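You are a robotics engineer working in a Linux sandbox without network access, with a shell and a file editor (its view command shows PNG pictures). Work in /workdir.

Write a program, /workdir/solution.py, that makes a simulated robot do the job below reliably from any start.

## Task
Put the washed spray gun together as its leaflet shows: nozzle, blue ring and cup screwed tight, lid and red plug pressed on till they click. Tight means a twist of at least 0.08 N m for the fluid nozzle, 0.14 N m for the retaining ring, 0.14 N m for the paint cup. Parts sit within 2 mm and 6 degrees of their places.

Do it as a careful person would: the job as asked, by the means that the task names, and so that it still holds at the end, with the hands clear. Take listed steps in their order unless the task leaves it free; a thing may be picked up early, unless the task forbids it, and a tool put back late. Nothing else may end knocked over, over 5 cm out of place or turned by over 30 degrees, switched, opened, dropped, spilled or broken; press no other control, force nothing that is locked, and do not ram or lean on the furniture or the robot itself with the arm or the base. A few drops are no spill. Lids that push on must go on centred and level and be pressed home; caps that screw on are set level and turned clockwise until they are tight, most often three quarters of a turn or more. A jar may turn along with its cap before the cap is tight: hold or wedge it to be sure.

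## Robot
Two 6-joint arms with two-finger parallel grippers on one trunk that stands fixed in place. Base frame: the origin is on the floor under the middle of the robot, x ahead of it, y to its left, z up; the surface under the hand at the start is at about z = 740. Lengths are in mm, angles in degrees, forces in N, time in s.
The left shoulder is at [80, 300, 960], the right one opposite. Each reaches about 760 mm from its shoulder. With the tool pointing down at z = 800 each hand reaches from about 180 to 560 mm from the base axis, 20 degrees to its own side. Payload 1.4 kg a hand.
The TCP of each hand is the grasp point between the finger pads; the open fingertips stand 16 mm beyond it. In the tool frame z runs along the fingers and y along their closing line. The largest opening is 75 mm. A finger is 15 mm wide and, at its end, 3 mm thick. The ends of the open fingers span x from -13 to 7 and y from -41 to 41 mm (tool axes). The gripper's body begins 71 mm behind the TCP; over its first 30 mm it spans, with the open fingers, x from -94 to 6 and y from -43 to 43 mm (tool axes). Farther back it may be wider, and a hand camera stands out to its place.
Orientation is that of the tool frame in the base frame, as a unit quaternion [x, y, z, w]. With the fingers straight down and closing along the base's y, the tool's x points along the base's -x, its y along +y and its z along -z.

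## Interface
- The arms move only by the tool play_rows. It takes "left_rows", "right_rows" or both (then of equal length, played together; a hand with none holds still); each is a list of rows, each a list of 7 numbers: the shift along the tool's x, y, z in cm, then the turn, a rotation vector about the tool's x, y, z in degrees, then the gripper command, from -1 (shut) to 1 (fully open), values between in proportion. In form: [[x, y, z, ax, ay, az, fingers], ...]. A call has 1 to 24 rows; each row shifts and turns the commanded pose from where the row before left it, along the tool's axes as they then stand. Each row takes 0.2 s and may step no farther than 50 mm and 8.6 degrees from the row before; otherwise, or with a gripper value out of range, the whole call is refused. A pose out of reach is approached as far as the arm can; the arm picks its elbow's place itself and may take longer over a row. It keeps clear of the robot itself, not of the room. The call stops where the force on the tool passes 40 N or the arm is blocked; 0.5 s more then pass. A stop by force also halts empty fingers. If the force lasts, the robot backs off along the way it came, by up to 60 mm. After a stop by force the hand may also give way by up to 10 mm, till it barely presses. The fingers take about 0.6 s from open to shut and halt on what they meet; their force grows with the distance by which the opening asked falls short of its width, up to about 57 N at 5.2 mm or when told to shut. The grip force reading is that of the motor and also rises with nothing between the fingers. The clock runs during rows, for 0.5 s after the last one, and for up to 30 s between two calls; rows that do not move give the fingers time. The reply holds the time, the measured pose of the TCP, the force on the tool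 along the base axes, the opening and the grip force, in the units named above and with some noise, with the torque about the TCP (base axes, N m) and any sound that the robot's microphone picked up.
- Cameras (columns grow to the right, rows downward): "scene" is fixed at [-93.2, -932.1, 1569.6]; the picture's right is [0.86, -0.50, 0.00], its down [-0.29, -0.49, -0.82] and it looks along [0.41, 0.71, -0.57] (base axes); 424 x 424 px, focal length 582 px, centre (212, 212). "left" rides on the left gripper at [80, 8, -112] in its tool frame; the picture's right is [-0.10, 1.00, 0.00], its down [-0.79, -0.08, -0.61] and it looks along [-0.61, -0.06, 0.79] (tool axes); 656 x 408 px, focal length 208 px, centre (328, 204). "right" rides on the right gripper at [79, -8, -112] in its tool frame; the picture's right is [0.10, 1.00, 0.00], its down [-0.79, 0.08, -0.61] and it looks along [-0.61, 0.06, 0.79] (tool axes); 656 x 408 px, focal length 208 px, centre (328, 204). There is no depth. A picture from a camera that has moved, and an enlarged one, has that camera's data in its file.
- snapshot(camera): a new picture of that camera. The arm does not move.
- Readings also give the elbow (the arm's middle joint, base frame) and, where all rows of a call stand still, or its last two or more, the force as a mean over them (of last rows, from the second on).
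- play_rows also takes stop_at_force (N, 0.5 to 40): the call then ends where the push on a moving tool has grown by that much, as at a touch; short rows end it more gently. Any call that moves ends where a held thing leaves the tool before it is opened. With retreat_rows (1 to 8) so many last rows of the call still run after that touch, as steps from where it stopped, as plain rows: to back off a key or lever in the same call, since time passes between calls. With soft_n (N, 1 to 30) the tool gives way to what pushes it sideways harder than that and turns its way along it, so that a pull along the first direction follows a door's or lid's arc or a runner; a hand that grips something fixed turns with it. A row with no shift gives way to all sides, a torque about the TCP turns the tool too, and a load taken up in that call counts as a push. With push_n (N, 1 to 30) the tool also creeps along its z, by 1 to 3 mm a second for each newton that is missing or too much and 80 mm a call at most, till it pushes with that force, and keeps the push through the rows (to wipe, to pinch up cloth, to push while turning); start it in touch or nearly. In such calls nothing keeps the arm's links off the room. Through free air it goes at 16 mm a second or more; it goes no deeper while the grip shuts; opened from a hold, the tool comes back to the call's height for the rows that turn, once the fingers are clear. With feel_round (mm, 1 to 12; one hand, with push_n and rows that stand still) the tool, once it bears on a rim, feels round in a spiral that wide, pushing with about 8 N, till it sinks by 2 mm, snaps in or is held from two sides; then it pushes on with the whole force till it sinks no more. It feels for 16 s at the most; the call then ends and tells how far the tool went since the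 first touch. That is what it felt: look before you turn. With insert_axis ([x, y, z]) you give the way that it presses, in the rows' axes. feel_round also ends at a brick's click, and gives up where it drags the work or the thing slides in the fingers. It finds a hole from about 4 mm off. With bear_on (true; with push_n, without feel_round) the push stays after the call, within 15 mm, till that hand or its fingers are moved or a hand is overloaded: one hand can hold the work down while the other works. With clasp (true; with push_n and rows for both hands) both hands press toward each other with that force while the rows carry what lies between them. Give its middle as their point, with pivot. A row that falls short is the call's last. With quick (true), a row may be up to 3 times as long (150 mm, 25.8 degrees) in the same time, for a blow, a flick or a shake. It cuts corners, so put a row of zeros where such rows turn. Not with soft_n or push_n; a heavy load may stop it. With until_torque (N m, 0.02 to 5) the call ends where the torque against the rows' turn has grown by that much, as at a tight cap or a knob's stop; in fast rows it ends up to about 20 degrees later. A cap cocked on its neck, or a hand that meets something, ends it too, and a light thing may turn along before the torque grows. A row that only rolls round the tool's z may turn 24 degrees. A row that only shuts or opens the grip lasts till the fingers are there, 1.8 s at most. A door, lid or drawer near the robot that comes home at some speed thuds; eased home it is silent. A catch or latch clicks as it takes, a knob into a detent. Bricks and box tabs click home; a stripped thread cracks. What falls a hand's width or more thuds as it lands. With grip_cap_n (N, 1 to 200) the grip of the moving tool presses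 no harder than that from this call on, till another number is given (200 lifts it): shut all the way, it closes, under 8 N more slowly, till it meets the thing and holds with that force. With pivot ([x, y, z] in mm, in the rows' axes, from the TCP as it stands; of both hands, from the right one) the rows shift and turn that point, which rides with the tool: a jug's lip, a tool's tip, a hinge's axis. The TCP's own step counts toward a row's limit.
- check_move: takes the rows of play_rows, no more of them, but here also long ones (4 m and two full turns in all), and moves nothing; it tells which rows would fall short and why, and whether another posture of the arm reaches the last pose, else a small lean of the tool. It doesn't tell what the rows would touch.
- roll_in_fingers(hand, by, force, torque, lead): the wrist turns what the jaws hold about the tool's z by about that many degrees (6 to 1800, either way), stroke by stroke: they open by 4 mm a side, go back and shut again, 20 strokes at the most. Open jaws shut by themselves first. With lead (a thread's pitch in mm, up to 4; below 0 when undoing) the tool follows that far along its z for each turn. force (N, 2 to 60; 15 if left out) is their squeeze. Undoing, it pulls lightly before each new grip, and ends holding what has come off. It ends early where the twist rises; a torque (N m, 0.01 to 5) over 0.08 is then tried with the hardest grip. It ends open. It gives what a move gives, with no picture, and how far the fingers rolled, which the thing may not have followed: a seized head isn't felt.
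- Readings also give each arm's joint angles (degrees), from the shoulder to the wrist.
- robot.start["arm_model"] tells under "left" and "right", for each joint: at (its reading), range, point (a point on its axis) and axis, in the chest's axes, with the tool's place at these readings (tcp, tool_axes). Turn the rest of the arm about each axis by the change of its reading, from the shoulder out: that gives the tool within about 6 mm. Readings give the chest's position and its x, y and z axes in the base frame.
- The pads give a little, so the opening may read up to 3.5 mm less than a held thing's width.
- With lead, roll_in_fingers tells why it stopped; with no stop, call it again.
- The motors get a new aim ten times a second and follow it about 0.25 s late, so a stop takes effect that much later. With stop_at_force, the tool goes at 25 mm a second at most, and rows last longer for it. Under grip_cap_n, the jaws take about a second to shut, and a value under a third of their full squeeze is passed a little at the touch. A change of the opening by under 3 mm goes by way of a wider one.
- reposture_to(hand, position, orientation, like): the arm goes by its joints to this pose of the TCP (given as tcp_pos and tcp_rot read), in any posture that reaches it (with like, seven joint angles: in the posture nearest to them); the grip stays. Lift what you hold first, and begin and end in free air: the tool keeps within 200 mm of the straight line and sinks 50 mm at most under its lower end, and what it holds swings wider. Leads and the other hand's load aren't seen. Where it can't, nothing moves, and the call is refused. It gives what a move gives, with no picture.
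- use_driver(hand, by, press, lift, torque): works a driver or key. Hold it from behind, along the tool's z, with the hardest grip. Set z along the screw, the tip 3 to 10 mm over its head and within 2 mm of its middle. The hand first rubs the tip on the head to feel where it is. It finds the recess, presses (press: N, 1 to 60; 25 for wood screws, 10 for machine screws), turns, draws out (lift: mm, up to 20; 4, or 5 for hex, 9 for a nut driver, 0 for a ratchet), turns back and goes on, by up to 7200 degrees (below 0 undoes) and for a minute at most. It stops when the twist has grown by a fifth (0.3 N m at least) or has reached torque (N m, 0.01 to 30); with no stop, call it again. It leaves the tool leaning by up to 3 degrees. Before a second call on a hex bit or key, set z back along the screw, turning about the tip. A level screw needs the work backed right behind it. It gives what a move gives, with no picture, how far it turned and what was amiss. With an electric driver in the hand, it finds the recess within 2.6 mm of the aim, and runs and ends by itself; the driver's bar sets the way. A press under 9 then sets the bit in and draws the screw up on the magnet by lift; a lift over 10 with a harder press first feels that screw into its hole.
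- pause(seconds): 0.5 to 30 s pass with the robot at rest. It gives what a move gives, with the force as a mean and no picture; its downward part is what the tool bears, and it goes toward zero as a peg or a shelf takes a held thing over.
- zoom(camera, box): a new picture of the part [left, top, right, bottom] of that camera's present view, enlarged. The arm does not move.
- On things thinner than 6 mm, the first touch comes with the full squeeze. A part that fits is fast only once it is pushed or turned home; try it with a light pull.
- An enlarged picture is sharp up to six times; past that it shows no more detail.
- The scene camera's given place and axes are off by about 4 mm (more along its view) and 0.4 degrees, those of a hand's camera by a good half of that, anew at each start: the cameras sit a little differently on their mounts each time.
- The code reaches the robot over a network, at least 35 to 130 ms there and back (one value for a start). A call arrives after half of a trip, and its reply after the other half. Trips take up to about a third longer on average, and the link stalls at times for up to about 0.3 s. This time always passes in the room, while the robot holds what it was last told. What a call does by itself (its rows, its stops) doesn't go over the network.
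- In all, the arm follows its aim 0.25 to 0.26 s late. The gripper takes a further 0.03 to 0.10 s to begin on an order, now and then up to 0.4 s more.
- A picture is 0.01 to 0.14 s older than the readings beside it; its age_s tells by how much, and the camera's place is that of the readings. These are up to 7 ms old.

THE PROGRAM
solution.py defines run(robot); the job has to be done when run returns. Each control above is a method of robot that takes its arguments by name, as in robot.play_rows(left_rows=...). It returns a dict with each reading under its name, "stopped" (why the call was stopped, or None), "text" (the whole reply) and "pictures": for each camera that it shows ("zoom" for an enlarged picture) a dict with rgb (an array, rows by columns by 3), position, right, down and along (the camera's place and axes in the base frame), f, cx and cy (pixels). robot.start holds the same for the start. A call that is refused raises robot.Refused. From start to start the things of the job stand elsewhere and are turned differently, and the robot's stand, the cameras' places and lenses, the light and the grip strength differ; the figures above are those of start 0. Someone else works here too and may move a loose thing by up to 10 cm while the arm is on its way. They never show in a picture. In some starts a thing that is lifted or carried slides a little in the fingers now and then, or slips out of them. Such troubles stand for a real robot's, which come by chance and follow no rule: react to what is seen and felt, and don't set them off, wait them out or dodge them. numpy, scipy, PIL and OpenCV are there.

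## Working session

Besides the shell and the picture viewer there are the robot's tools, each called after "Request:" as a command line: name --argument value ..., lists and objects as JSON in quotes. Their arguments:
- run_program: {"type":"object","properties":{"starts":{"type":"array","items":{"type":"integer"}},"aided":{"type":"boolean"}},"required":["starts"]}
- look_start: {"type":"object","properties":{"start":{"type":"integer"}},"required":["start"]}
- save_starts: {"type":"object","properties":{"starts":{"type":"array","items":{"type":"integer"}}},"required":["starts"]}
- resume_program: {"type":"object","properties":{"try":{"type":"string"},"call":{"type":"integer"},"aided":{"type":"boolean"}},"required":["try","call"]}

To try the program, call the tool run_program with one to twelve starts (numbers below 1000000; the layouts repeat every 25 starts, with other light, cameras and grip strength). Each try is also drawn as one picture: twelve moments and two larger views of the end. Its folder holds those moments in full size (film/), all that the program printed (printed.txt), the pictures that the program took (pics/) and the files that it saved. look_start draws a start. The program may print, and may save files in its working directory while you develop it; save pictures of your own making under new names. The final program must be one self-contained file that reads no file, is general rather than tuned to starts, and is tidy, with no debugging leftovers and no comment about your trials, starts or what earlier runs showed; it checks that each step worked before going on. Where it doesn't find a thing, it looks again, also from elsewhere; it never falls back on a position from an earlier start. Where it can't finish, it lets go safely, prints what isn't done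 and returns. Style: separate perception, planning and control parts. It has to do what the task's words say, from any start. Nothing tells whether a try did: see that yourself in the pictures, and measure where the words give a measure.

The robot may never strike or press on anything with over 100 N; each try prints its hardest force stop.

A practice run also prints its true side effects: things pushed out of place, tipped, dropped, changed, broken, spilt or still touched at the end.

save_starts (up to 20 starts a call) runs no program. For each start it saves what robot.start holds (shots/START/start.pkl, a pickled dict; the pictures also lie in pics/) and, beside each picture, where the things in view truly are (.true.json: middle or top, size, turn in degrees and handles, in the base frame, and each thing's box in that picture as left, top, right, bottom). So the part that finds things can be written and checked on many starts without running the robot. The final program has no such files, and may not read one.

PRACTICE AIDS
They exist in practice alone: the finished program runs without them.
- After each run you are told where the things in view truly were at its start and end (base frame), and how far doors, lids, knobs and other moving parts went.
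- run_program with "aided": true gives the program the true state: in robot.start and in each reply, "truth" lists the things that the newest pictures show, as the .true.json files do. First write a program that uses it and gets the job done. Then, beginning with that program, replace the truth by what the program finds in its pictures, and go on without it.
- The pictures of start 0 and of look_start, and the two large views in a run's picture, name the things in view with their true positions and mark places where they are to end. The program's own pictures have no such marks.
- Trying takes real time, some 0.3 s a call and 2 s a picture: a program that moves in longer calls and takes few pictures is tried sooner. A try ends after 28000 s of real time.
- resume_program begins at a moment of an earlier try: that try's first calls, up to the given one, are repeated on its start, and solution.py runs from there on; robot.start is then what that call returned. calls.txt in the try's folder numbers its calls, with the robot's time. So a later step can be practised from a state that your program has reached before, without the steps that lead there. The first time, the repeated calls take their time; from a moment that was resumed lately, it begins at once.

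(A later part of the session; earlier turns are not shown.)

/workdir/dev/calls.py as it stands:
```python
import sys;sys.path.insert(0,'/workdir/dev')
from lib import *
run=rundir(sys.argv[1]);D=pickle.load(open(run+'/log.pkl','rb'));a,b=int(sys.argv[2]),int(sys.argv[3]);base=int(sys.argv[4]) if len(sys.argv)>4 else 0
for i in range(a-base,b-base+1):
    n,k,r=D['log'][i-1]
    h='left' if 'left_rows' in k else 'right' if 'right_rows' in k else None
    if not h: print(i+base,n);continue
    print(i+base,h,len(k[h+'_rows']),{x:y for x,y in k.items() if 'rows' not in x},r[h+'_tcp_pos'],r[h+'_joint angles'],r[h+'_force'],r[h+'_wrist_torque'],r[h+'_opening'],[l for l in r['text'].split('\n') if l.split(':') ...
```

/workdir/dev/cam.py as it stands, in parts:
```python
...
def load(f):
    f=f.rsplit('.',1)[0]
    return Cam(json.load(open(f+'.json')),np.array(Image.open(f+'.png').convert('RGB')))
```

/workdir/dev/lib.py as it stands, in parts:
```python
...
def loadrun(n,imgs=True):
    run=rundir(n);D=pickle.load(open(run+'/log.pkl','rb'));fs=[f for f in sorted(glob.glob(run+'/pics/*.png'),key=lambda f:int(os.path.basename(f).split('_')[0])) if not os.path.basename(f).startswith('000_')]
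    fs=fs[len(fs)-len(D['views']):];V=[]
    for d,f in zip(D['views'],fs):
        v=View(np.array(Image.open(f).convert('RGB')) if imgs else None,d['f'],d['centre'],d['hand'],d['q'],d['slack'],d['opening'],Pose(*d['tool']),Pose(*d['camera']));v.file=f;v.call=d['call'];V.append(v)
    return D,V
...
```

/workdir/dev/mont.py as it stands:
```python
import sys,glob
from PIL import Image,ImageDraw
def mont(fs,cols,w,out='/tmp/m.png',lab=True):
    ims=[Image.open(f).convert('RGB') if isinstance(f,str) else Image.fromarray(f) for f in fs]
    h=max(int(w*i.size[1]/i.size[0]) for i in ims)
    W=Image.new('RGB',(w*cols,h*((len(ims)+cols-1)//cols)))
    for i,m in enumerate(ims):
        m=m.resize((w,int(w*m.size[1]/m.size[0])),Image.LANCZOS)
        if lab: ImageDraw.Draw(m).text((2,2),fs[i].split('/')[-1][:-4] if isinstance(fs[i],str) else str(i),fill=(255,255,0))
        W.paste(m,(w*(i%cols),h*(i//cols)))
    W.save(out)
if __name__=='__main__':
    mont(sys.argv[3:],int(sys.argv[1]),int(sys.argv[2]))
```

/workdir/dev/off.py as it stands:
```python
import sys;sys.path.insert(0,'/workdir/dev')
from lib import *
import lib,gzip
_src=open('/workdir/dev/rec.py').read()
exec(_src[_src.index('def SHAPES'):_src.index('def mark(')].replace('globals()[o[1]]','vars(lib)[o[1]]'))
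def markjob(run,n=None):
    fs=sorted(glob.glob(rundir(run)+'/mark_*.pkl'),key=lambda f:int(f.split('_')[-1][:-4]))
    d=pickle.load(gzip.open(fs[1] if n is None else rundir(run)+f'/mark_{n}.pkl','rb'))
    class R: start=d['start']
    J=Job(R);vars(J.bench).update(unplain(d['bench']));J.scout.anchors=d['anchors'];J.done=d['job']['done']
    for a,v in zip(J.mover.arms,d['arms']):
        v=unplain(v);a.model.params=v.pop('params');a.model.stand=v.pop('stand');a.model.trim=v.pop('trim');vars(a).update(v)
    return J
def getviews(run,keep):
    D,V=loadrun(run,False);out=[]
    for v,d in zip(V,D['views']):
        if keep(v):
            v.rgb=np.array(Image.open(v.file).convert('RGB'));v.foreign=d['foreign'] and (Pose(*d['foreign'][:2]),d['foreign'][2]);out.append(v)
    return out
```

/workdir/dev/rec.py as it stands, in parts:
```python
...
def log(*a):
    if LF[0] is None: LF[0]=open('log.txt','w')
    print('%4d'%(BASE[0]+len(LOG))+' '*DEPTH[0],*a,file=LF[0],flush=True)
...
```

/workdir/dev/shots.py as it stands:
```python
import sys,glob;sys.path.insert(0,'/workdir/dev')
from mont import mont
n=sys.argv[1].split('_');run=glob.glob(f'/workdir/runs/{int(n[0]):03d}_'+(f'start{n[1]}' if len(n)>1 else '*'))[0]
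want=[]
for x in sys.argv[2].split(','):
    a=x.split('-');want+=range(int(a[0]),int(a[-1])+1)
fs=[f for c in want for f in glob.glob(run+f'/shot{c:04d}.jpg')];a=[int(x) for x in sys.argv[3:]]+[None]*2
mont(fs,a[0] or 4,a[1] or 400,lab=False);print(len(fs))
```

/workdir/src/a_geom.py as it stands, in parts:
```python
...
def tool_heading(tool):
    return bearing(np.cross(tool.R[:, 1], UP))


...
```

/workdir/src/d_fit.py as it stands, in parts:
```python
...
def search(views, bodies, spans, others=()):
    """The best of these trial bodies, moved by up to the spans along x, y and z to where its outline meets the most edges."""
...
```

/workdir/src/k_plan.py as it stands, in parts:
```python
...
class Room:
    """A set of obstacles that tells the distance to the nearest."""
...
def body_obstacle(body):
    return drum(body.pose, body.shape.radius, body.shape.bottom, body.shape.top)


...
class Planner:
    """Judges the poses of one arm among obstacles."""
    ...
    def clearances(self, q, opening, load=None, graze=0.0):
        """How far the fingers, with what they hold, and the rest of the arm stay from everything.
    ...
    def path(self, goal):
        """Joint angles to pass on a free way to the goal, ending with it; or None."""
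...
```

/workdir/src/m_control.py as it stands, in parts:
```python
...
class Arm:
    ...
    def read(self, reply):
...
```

```bash
cd /workdir && cat > /tmp/a.py <<'EOF'
import sys;sys.path.insert(0,'/workdir/dev')
from off import *
V=getviews('36_2',lambda v:v.call in(249,251,254,256,258,260,262,263))+getviews('36_6',lambda v:v.call in(243,245,247,248,250,252,255,257,259,260))
mont([v.rgb[::-1,::-1][:,90:-90] for v in V],5,380)
EOF
python3 /tmp/a.py; python3 dev/calls.py 36_2 129 135 | cut -c1-220
```

```text
129 left 5 {'stop_at_force': 15.0} [604.8, 126.7, 774.1] [17.1, 57.3, 0.0, 71.4, 16.6, 88.0, -0.4] [0.1, 0.0, -2.0] [-0.03, -0.03, 0.01] 41.9 []
130 left 6 {} [605.1, 126.4, 820.7] [17.1, 52.9, 0.0, 68.4, 23.9, 88.0, -0.4] [0.4, 0.8, -2.6] [0.03, -0.02, 0.01] 41.9 []
131 left 10 {} [604.8, 118.3, 796.3] [33.3, 68.7, 0.0, 62.3, 10.5, 145.1, -25.9] [-1.2, 2.5, 2.2] [-0.05, 0.03, -0.04] 41.9 []
132 left 2 {'grip_cap_n': 200} [605.4, 117.9, 796.6] [33.3, 68.5, 0.0, 62.5, 9.9, 145.1, -25.9] [4.1, -2.4, 0.7] [-0.09, 0.0, -0.03] 63.8 []
133 left 8 {} [605.4, 117.9, 796.6] [33.3, 68.5, 0.0, 62.6, 9.9, 145.1, -25.9] [4.5, -1.7, 0.2] [-0.05, 0.05, -0.06] 63.8 []
134 left 7 {} [605.6, 121.0, 835.5] [33.0, 63.5, 0.0, 63.1, 14.2, 145.0, -26.1] [-1.6, 2.9, 0.0] [-0.06, -0.03, -0.06] 63.8 []
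135 snapshot
```

View /tmp/m.png

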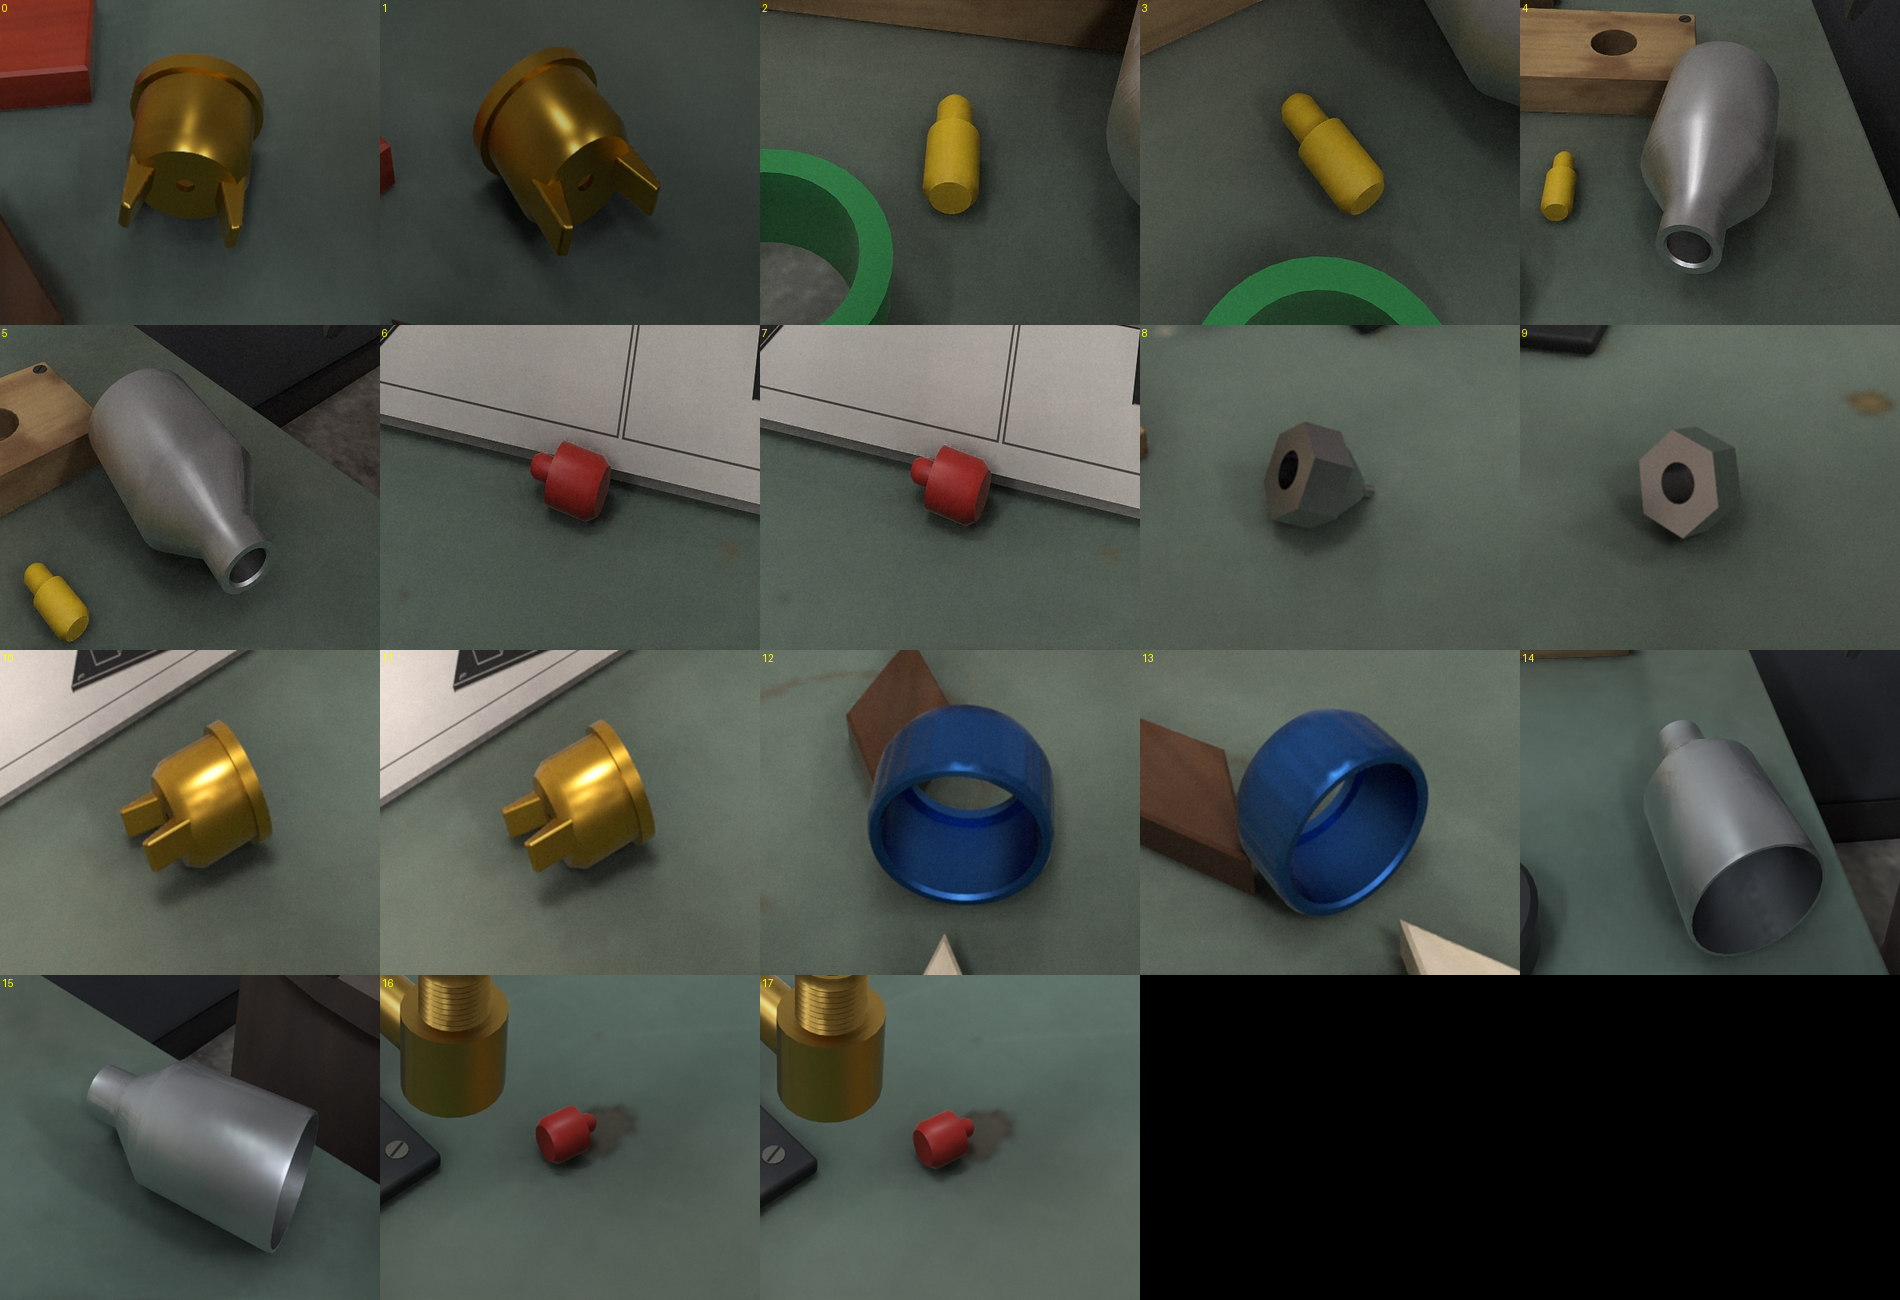

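```bash
cd /workdir && grep -E "relate: air cap" runs/035_start10/log.txt | tail -4 | cut -c1-170; sed -n '/^ 23[6-9]\|^ 24[0-6]/p' runs/035_start10/log.txt | cut -c1-170; echo; grep -hE "press_home:|lower:.* (6[5-9]|8[0-9])\.[0-9]+\]|heard" runs/035_start{1,2,6,7,10}/log.txt | cut -c1-140; python3 - <<'EOF'
import pickle,glob,collections,re
c=collections.Counter()
for f in glob.glob('/workdir/runs/03[3-6]*/log.pkl'):
    for n,k,o in pickle.load(open(f,'rb'))['log']:
        if o.get('heard'): c[n,o['heard']]+=1
        if o.get('stopped'): c[n,re.sub(r'[\d.]+','N',o['stopped'])[:90]]+=1
for k,v in c.items(): print(v,k)
import numpy as np
S=collections.defaultdict(list)
for f in glob.glob('/workdir/runs/03[3-5]*/log.txt'):
    for l in open(f):
        m=re.search(r'spot_part: (.*?) (left|right) guess \[(.*?)\] -> (NONE \(Fit\(.*?\[(.*?)\].*? s([\d.]+)|\[(.*?)\] y\S+ s([\d.]+)).*TRUE (\S+) (\S+) (\S+) y\S+ t(\d+)',l)
        if not m: continue
        g=np.array(m[3].split(),float);p=np.array(m[5].split(),float) if m[5] else g+np.array(m[7].split(),float);t=np.array([m[9],m[10],m[11]],float)
        d=t-g;near=np.hypot(*(t-p-[6,0,0])[:2])<14
        S[m[1],'true' if near and abs(d[2]-4)<4 and int(m[12])<5 else 'wrongz' if near else 'false'].append(float(m[6] or m[8]))
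for k in sorted(S): print(k,len(S[k]),np.percentile(S[k],[0,5,25,50,95,100]).round(2))
EOF
```

```text
 300   relate: air cap [ 0.54  0.5  -8.52] tilt [-0.1   0.19] line 1.2 moved [ 0.54  0.5  -0.42] s0.60 n719 TRUE 475 -59 913 y-92 t0
 302   relate: air cap [ 0.53  0.42 -8.49] tilt [-0.16  0.16] line 1.2 moved [ 0.53  0.42 -0.39] s0.61 n722 TRUE 475 -59 913 y-92 t0
 347   relate: air cap [ 0.39  0.47 -7.7 ] tilt [-0.14  0.15] line 1.4 moved [0.39 0.47 0.4 ] s0.61 n471 TRUE 475 -59 913 y-92 t0
 409   relate: air cap [ 0.55  0.39 -8.18] tilt [ 0.44 -0.06] line 1.0 moved [ 0.55  0.39 -0.08] s0.49 n469 TRUE 475 -59 913 y-92 t0
 236   stroke: asked -120 turned -120 False end F[-5.2, -6.0, 0.2] T0.09 op17.9 TRUE 475 -60 914 y170 t0
 240   stroke: asked -120 turned -120 False end F[-6.9, -5.8, -0.1] T0.04 op17.9 TRUE 475 -60 914 y50 t0
 241   EVENT slip ['TRUE 475 -60 914 y50 t0']
 241      >> stopped in row 4 (right hand): the held thing left the tool
 245   stroke: asked -120 turned -119 False end F[-4.2, -4.6, -0.3] T0.04 op17.9 TRUE 475 -60 913 y-69 t0

 852   lower: 67.97 [ 0.85  0.98 67.97] tilt [-0.64 -0.15] F[-1.4 -0.4  0. ] T0.02 op56.0 TRUE 474 -145 937 y-68 t1
 859      >> heard: snap
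 860  press_home: None [ 1.81  0.07 67.2 ] tilt [-1.02 -0.42] F[ 5.   2.1 -1.5] T-0.01 op55.7 TRUE 475 -145 935 y-68 t0
 904   lower: 83.03 [ 0.74  0.65 82.85] tilt [-0.37 -0.18] F[-0.1 -0.3  1.1] T-0.01 op12.8 TRUE 475 -145 952 y-79 t1
 909      >> heard: snap
 910  press_home: None [ 0.28  0.21 82.79] tilt [-0.26 -0.19] F[-3.5 -1.3 -4.8] T-0.03 op12.5 TRUE 475 -145 951 y-79 t1
 760   lower: 68.32 [ 1.15  0.25 67.32] tilt [-0.23  0.  ] F[1.7 1.  5.9] T-0.03 op55.6 TRUE 475 -145 934 y-61 t3
 768      >> heard: snap
 769  press_home: None [ 0.65  0.6  67.53] tilt [-0.62 -0.3 ] F[-0.9 -1.3 -3.5] T0.06 op55.3 TRUE 475 -145 935 y-61 t0
 801      >> heard: snap
 802   lower: 82.26 [ 0.86 -0.37 82.26] tilt [-0.66  0.03] F[-3.1 -0.7 -1.3] T0.01 op12.7 TRUE 475 -145 951 y-80 t1
 805  press_home: None [ 0.57  0.06 82.67] tilt [0.14 0.1 ] F[-3.9 -0.3 -1.3] T-0.04 op12.5 TRUE 475 -145 951 y-83 t1
 832   lower: 69.50 [ 1.57  0.45 68.26] tilt [-0.3  -0.07] F[2.6 1.5 7.3] T0.01 op55.0 TRUE 476 -145 934 y-81 t3
 841      >> heard: snap
 842  press_home: None [ 0.96  0.3  67.96] tilt [-0.51 -0.06] F[-5.9 -3.2 -4.5] T0.04 op54.7 TRUE 475 -145 935 y-81 t0
 871      >> heard: snap
 872   lower: 84.01 [ 0.08 -0.03 83.08] tilt [ 0.   -0.05] F[2.2 0.8 5.5] T0.01 op12.7 TRUE 475 -145 951 y-79 t1
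 876  press_home: None [ 0.38  0.14 83.35] tilt [0.07 0.33] F[ 1.8  0.1 -0.2] T-0.01 op12.4 TRUE 475 -145 951 y-80 t0
 676   lower: 68.40 [ 0.95  0.47 67.68] tilt [-0.42 -0.12] F[1.4 0.4 4.2] T0.05 op54.7 TRUE 475 -145 936 y-53 t1
 683      >> heard: snap
 684  press_home: None [ 0.71  0.06 67.28] tilt [-0.53 -0.04] F[-4.8 -1.1 -7.2] T0.0 op54.3 TRUE 475 -145 935 y-53 t0
 720      >> heard: snap
 720   lower: 82.10 [ 0.58  0.43 81.87] tilt [-0.21 -0.01] F[0.4 0.  1.4] T-0.01 op12.5 TRUE 475 -145 951 y-78 t1
 724  press_home: None [ 0.48  0.07 82.91] tilt [-0.24 -0.13] F[-3.1 -1.2 -3.7] T-0.01 op12.5 TRUE 475 -145 951 y-79 t1
 876      >> heard: snap
 877  press_home: None [ 1.03  0.65 68.63] tilt [-0.3  -0.23] F[-2.  -1.1 -5.7] T0.03 op54.4 TRUE 475 -145 935 y-55 t0
 912      >> heard: snap
 914   lower: 83.65 [ 0.24  0.51 82.68] tilt [ 0.11 -0.11] F[2.4 1.7 5.7] T-0.02 op12.8 TRUE 475 -145 951 y-78 t0
 918  press_home: None [ 0.9   0.27 82.95] tilt [-0.06  0.38] F[-1.8 -0.9 -4.3] T0.03 op12.5 TRUE 475 -145 951 y-78 t0
64 ('play_rows', 'stopped in row N (right hand): the torque grew by the amount asked; the commanded pose is ')
18 ('play_rows', 'snap')
1 ('play_rows', 'pop')
1 ('play_rows', 'stopped in row N (right hand): the held thing left the tool; the commanded pose is now the')
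2 ('play_rows', 'stopped in row N (left hand): the held thing left the tool; the commanded pose is now the ')
1 ('play_rows', 'thud')
('air cap', 'true') 73 [0.47 0.51 0.57 0.66 0.81 0.83]
('air cap', 'wrongz') 4 [0.51 0.52 0.55 0.57 0.65 0.66]
('baffle', 'true') 59 [0.62 0.73 0.78 0.83 0.9  0.92]
('cup', 'false') 111 [0.22 0.25 0.27 0.29 0.33 0.36]
('cup', 'true') 83 [0.28 0.31 0.4  0.6  0.71 0.76]
('cup', 'wrongz') 57 [0.29 0.33 0.36 0.4  0.48 0.59]
('filter', 'false') 2 [0.38 0.38 0.39 0.4  0.41 0.41]
('filter', 'true') 57 [0.   0.62 0.68 0.77 0.86 0.88]
('filter', 'wrongz') 34 [0.35 0.37 0.39 0.42 0.47 0.48]
('gasket', 'false') 12 [0.3  0.36 0.41 0.46 0.49 0.49]
('gasket', 'true') 51 [0.68 0.7  0.78 0.84 0.9  0.91]
('gasket', 'wrongz') 5 [0.27 0.28 0.3  0.43 0.46 0.46]
('lid', 'true') 81 [0.7  0.71 0.79 0.84 0.9  0.91]
('nozzle', 'true') 70 [0.41 0.65 0.7  0.74 0.81 0.82]
('nozzle', 'wrongz') 3 [0.44 0.44 0.44 0.44 0.45 0.45]
('plug', 'true') 81 [0.63 0.66 0.72 0.77 0.88 0.95]
('plug', 'wrongz') 63 [0.36 0.66 0.71 0.76 0.82 0.86]
('ring', 'false') 48 [0.29 0.29 0.32 0.32 0.37 0.38]
('ring', 'true') 77 [0.49 0.61 0.68 0.72 0.86 0.92]
('strainer', 'false') 2 [0.22 0.23 0.26 0.31 0.39 0.4 ]
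('strainer', 'true') 71 [0.65 0.67 0.73 0.79 0.91 0.93]
```

```bash
cd /workdir && python3 - <<'EOF'
import pickle,glob
for f in sorted(glob.glob('/workdir/runs/03[3-5]*/log.pkl')):
    out=[];last=None
    for i,(n,k,o) in enumerate(pickle.load(open(f,'rb'))['log']):
        for t in o.get('truth',[]):
            if t['name']=='air cap' and t['centre'][2]>925 and t['centre'][2]<932:
                v=(int(t['yaw']),*map(int,t['centre'][:2]))
                if v!=last: out.append(f'{i+1}:{v[0]},{v[1]},{v[2]}');last=v
    print(f.split('/')[-2],' '.join(out[-9:]))
EOF
grep -h "== mark" runs/035_start10/log.txt | awk '{print $4,$(NF-4)}' | tr '\n' ' '
```

```text
033_start0 645:-86,475,-59 646:-86,476,-60 671:-90,475,-60
033_start1 356:-86,475,-59 386:-90,475,-59 387:-90,475,-60 407:-90,475,-59 415:-90,475,-60 418:-90,475,-59 433:-90,475,-60 436:-90,475,-59 443:-90,475,-60
033_start3 
034_start11 
034_start5 342:-90,475,-60 372:-89,475,-60 376:-90,475,-60 377:-89,475,-60 378:-89,476,-60 386:-89,476,-61 387:-89,476,-60 388:-89,475,-60 390:-89,476,-60
034_start9 322:-89,474,-60
035_start1 338:-90,475,-59 339:-90,475,-60 376:-90,475,-59 378:-91,475,-59 381:-91,476,-60 382:-90,475,-60
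035_start10 294:-92,475,-59 737:-94,474,-60
035_start2 318:-90,475,-60
035_start28 320:-89,475,-59 321:-89,475,-60
035_start4 319:-89,476,-60
035_start6 289:-90,476,-61 294:-90,475,-61 342:-90,476,-61 345:-90,475,-61 374:-91,475,-61
035_start7 323:-89,475,-59 324:-89,475,-60 327:-89,476,-60 371:-88,475,-59
035_start8 359:-91,475,-61 399:-90,475,-60 404:-90,476,-61 405:-90,475,-60
gasket 0 baffle 115 nozzle 156 air 259 ring 302 filter 409 filter 424 cup 526 strainer 799 lid 839 plug 881 
```

```bash
cd /workdir && cat > /tmp/a.py <<'EOF'
import sys;sys.path.insert(0,'/workdir/dev')
from off import *
J=markjob('35_10',526);b=J.bench;D,_=loadrun('35_10',False);cap=b.fitted['air cap']
R=Room([body_obstacle(cap)]);seen=[]
for i,(n,k,o) in enumerate(D['log']):
    if not 409<=i<800: continue
    if any(t['name']=='air cap' for t in o.get('truth',[])): seen.append(i+1)
    if n!='play_rows': continue
    for a in J.mover.arms:
        if a.hand+'_rows' in k:
            a.read(o);P=Planner(a,[body_obstacle(cap)]);t,bk=P.clearances(a.q,a.opening)
            if min(t,bk)<9: print(i+1,a.hand,'%.1f %.1f'%(t,bk),'head %.0f'%tool_heading(a.tool),a.opening,a.force)
print([s for s in seen if s>500][:5],[s for s in seen if s<740][-8:])
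EOF
python3 /tmp/a.py | tail -30
```

```text
[501, 502, 503, 504, 505] [732, 733, 734, 735, 736, 737, 738, 739]
```

```bash
cd /workdir && python3 dev/calls.py 35_10 734 738 | cut -c1-220; grep -E "^ 73[0-9]" runs/035_start10/log.txt | cut -c1-170;  grep -c "stroke:" runs/035_start10/log.txt; sed -n '/MOUNT cup/,/MOUNT strainer/p' runs/035_start10/log.txt | grep -v "anchor\|relate\|line_up" | cut -c1-150 | tail -32
```

```text
734 right 14 {'until_torque': 0.42} [468.9, -134.2, 918.8] [34.2, 29.9, 0.0, 86.1, 53.6, 137.1, 81.6] [-0.1, -0.8, 4.9] [-0.07, 0.11, 0.05] 49.3 []
735 right 1 {} [468.9, -134.7, 919.8] [34.2, 29.8, 0.0, 86.2, 53.5, 137.4, 81.6] [0.0, -0.1, 1.8] [-0.05, 0.14, 0.05] 49.3 []
736 right 2 {'grip_cap_n': 200} [466.3, -136.9, 918.6] [34.1, 29.9, 0.0, 86.1, 54.6, 137.4, 81.6] [-2.1, -1.4, 0.2] [0.03, -0.04, 0.02] 62.4 []
737 right 10 {} [463.4, -139.6, 974.7] [33.9, 28.8, 0.0, 74.6, 68.3, 136.9, 81.4] [2.0, 2.1, -1.2] [0.08, 0.01, -0.01] 62.4 []
738 right 2 {'grip_cap_n': 200} [463.5, -139.6, 974.7] [33.9, 28.8, 0.0, 74.6, 68.3, 136.9, 81.4] [-0.4, 1.2, -0.9] [0.03, -0.01, -0.02] 62.4 []
 730   lower: -7.54 [ 2.46  0.8  -8.16] tilt [-0.78 -0.45] F[-5.1 -2.2  3.7] T-0.04 op49.3 TRUE 475 -145 860 y-70 t0
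 731   anchor: right [0.12 0.78 0.81] span 2.2 s0.78 n144
 732   relate: cup [ 0.81  0.45 -8.43] tilt [0.41 0.25] moved [-1.09 -0.74 -0.42] s0.65 n448 TRUE 475 -145 860 y-70 t0
 732  set_on: None [ 0.81  0.45 -8.43] tilt [0.41 0.25] F[-5.1 -2.2  3.7] T-0.04 op49.3 TRUE 475 -145 860 y-70 t0
 732  start_thread
 735  start_thread: None [ 3.2  -3.45 -7.15] tilt [-1.27  1.36] F[ 0.  -0.1  1.8] T0.05 op49.3 TRUE 475 -145 859 y-140 t0
 737  let_go: None  F[ 2.   2.1 -1.2] T-0.01 op62.4 TRUE 475 -145 860 y-136 t0
 737  strokes -1800
 737   best_turning: [30 -49.38 90.62]
29
 572   lower: 0.36 [ 4.31  1.64 -1.27] tilt [-0.95 -0.38] F[-0.8  0.6  9.6] T0.01 op49.6 TRUE 477 -145 867 y-71 t4
 583    settle: miss [-2.61 -1.   -0.86] F[6.  3.3 1. ]
 604   lower: 0.33 [ 1.54  0.34 -1.27] tilt [-0.75 -0.07] F[-1.6  0.1  9.4] T0.0 op49.6 TRUE 474 -145 867 y-71 t1
 636   lower: 0.54 [ 3.73  1.33 -0.99] tilt [-1.04 -0.3 ] F[-3.5 -0.2  9. ] T-0.03 op49.6 TRUE 475 -144 867 y-71 t3
 647    settle: miss [-2.23 -1.17 -1.58] F[ 4.6  1.1 -0.4]
 674   lower: 0.57 [ 2.31  0.39 -0.85] tilt [-0.7  -0.23] F[-2.8 -0.8  8.4] T0.01 op49.3 TRUE 475 -145 867 y-72 t2
 713   lower: -6.85 [ 2.42  0.96 -8.02] tilt [-0.73 -0.3 ] F[0.8 0.5 6.9] T0.0 op49.3 TRUE 475 -145 860 y-71 t0
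 730   lower: -7.54 [ 2.46  0.8  -8.16] tilt [-0.78 -0.45] F[-5.1 -2.2  3.7] T-0.04 op49.3 TRUE 475 -145 860 y-70 t0
 732  set_on: None [ 0.81  0.45 -8.43] tilt [0.41 0.25] F[-5.1 -2.2  3.7] T-0.04 op49.3 TRUE 475 -145 860 y-70 t0
 732  start_thread
 735  start_thread: None [ 3.2  -3.45 -7.15] tilt [-1.27  1.36] F[ 0.  -0.1  1.8] T0.05 op49.3 TRUE 475 -145 859 y-140 t0
 737  let_go: None  F[ 2.   2.1 -1.2] T-0.01 op62.4 TRUE 475 -145 860 y-136 t0
 737  strokes -1800
 737   best_turning: [30 -49.38 90.62]
 740   aim_camera: left True heading -37 dist 330
 752   stroke: asked -140 turned -141 False end F[-4.4, -6.9, 0.3] T0.0 op47.7 TRUE 475 -145 859 y84 t0
 757   stroke: asked -140 turned -140 False end F[-2.9, -4.6, -0.1] T0.05 op48.6 TRUE 475 -145 859 y-57 t0
 762   stroke: asked -140 turned -141 False end F[-6.0, -4.1, -0.6] T0.04 op49.0 TRUE 475 -145 858 y163 t0
 767   stroke: asked -140 turned -141 False end F[-4.7, -5.3, 0.1] T0.01 op48.0 TRUE 475 -145 858 y22 t0
 772   stroke: asked -140 turned -140 False end F[-2.5, -4.1, -0.1] T0.03 op48.3 TRUE 475 -145 857 y-118 t0
 777   stroke: asked -140 turned -140 False end F[-4.5, -2.9, 0.2] T0.06 op49.0 TRUE 475 -145 857 y102 t0
 782   stroke: asked -140 turned -141 False end F[-5.7, -5.2, -0.1] T0.04 op48.0 TRUE 475 -145 856 y-38 t0
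 785      >> stopped in row 8 (right hand): the torque grew by the amount asked
 786   stroke: asked -140 turned -34 True end F[-5.1, -1.6, -2.6] T-0.14 op48.6 TRUE 475 -145 856 y-70 t0
 792      >> stopped in row 4 (right hand): the torque grew by the amount asked
 793   stroke: asked -140 turned -1 True end F[-4.5, -1.1, -0.3] T-0.12 op48.3 TRUE 475 -145 856 y-71 t0
 796  strokes: True  F[-1.9 -0.8 -3. ] T0.01 op62.4 TRUE 475 -145 856 y-71 t0
 796  is_seated
 797   aim_camera: left True heading -37 dist 329
 799  is_seated: True  F[-1.9 -0.8 -3. ] T0.01 op62.4 TRUE 475 -145 856 y-71 t0
 799 == mark strainer call 799 t None cpu 104
 799 MOUNT strainer 0
```

```bash
cd /workdir && sed -n '/MOUNT cup/,/MOUNT strainer/p' runs/035_start10/log.txt | grep -v "line_up:" | cut -c1-150 | sed -n '12,62p'; python3 dev/shots.py 35_10 548-600 4 450
```

```text
 534  choose_grasp: True right Grasp(take 1 lean 30 open 62.0 lift [ 0.  0. 65.] put 21 span [-49.38  90.62])
 534  pick
 537   spot_part: cup right guess [ 532.89 -289.    740.95] -> [-0.11 -0.49  0.1 ] y0 s0.67 n475 c0.68 TRUE 535 -290 748 y-90 t0
 541   spot_part: cup right guess [ 532.78 -289.49  741.05] -> [ 0.26 -0.05  0.18] y0 s0.69 n479 c0.68 TRUE 535 -290 748 y-90 t0
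 547   take: op49.6 F[-2.8  1.5 -0.3]
 549  pick: None [  59.29 -144.91  -40.95] tilt [0.36 0.  ] F[-0.2 -0.2 -3.4] T0.01 op49.6 TRUE 535 -289 828 y-90 t0
 549  bring
 551   aim_camera: left True heading -37 dist 330
 552   anchor: right [-0.46  1.69  0.23] span 3.7 s0.69 n285
 553   anchor: left [0.33 0.2  0.32] span 3.1 s0.50 n291
 553   relate: cup [-0.52  0.99 40.31] tilt [ 0.8 -0. ] moved [1.8  0.78 1.81] s0.67 n591 TRUE 475 -144 908 y-71 t0
 555  bring: None [-0.85  0.1  23.57] tilt [ 0.08 -0.02] F[-2.7 -0.7 -2.2] T0.0 op49.6 TRUE 473 -146 891 y-71 t0
 555  set_on
 555   line_up 3
 561    anchor: right [-0.24 -0.73 -0.54] span 2.8 s0.73 n156
 562    relate: cup [-0.91 -0.96  2.21] tilt [-0.37 -0.14] moved [0.   0.02 0.19] s0.67 n673 TRUE 474 -146 870 y-71 t1
 567    anchor: right [ 0.49 -0.24  0.36] span 2.1 s0.74 n165
 568    relate: cup [-0.44 -0.76  2.5 ] tilt [ 0.07 -0.17] moved [ 0.02 -0.01  0.06] s0.65 n675 TRUE 474 -146 871 y-71 t0
 572   lower: 0.36 [ 4.31  1.64 -1.27] tilt [-0.95 -0.38] F[-0.8  0.6  9.6] T0.01 op49.6 TRUE 477 -145 867 y-71 t4
 573   line_up 4
 583    settle: miss [-2.61 -1.   -0.86] F[6.  3.3 1. ]
 584    anchor: right [1.65 0.37 1.7 ] span 2.1 s0.44 n225
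 585    relate: cup [-2.25 -1.03  6.79] tilt [4.38 1.61] moved [-5.82 -2.25  0.78] s0.59 n632 TRUE 475 -145 871 y-71 t4
 587    anchor: right [-1.34 -0.79 -1.8 ] span 2.6 s0.74 n158
 588    relate: cup [-1.82 -0.63  2.7 ] tilt [0.32 0.04] moved [ 1.17  0.72 -0.24] s0.63 n609 TRUE 473 -146 870 y-71 t0
 599    anchor: right [ 0.09 -0.11  0.04] span 2.0 s0.69 n184
 600    relate: cup [-1.72 -0.89  3.34] tilt [-0.05 -0.04] moved [-0.07 -0.17  0.05] s0.70 n609 TRUE 473 -146 871 y-71 t0
 604   lower: 0.33 [ 1.54  0.34 -1.27] tilt [-0.75 -0.07] F[-1.6  0.1  9.4] T0.0 op49.6 TRUE 474 -145 867 y-71 t1
 605   line_up 4
 608    anchor: right [ 0.59 -0.09  0.59] span 2.0 s0.67 n211
 609    relate: cup [-2.38 -0.91  5.05] tilt [2.27 0.64] moved [-2.53 -0.91  0.29] s0.69 n593 TRUE 474 -146 872 y-71 t2
 620    anchor: right [-0.57  0.16 -0.57] span 2.3 s0.71 n182
 621    relate: cup [-1.96 -0.17  2.82] tilt [0.23 0.13] moved [ 0.14  0.02 -0.  ] s0.68 n593 TRUE 472 -145 871 y-71 t0
 631    anchor: right [ 0.06 -0.03  0.05] span 2.0 s0.69 n202
 632    relate: cup [-0.66 -0.75  3.85] tilt [0.14 0.11] moved [-0.08 -0.04 -0.  ] s0.69 n591 TRUE 473 -146 872 y-71 t0
 636   lower: 0.54 [ 3.73  1.33 -0.99] tilt [-1.04 -0.3 ] F[-3.5 -0.2  9. ] T-0.03 op49.6 TRUE 475 -144 867 y-71 t3
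 637   line_up 4
 647    settle: miss [-2.23 -1.17 -1.58] F[ 4.6  1.1 -0.4]
 648    anchor: right [ 0.42 -0.26  0.35] span 2.0 s0.71 n222
 649    relate: cup [-1.95 -0.53  5.63] tilt [3.   1.63] moved [-3.7  -1.27  0.07] s0.59 n580 TRUE 475 -145 872 y-71 t4
 658    anchor: right [-0.21  0.23 -0.14] span 2.5 s0.72 n192
 659    relate: cup [-1.94 -0.64  2.94] tilt [ 0.74 -0.2 ] moved [-0.5  -0.18  0.29] s0.63 n583 TRUE 473 -146 871 y-71 t1
 670    anchor: right [-0.13  0.47  0.11] span 2.1 s0.73 n186
 671    relate: cup [-2.13 -0.65  2.46] tilt [0.14 0.28] moved [-0.06 -0.01  0.  ] s0.69 n582 TRUE 472 -146 870 y-71 t0
 674   lower: 0.57 [ 2.31  0.39 -0.85] tilt [-0.7  -0.23] F[-2.8 -0.8  8.4] T0.01 op49.3 TRUE 475 -145 867 y-72 t2
 675   line_up 4
 686    anchor: right [ 0.07 -0.39 -0.14] span 2.0 s0.67 n219
 687    relate: cup [-1.98 -0.69  3.89] tilt [2.36 0.98] moved [-2.41 -0.86  0.13] s0.65 n446 TRUE 474 -146 871 y-71 t2
 694    anchor: right [-0.37  0.24 -0.37] span 2.4 s0.74 n193
 695    relate: cup [-1.81 -0.4   2.24] tilt [0.19 0.17] moved [ 0.06  0.07 -0.04] s0.66 n450 TRUE 472 -146 870 y-72 t0
 706    anchor: right [ 0.35 -0.02  0.49] span 2.0 s0.72 n206
12
```

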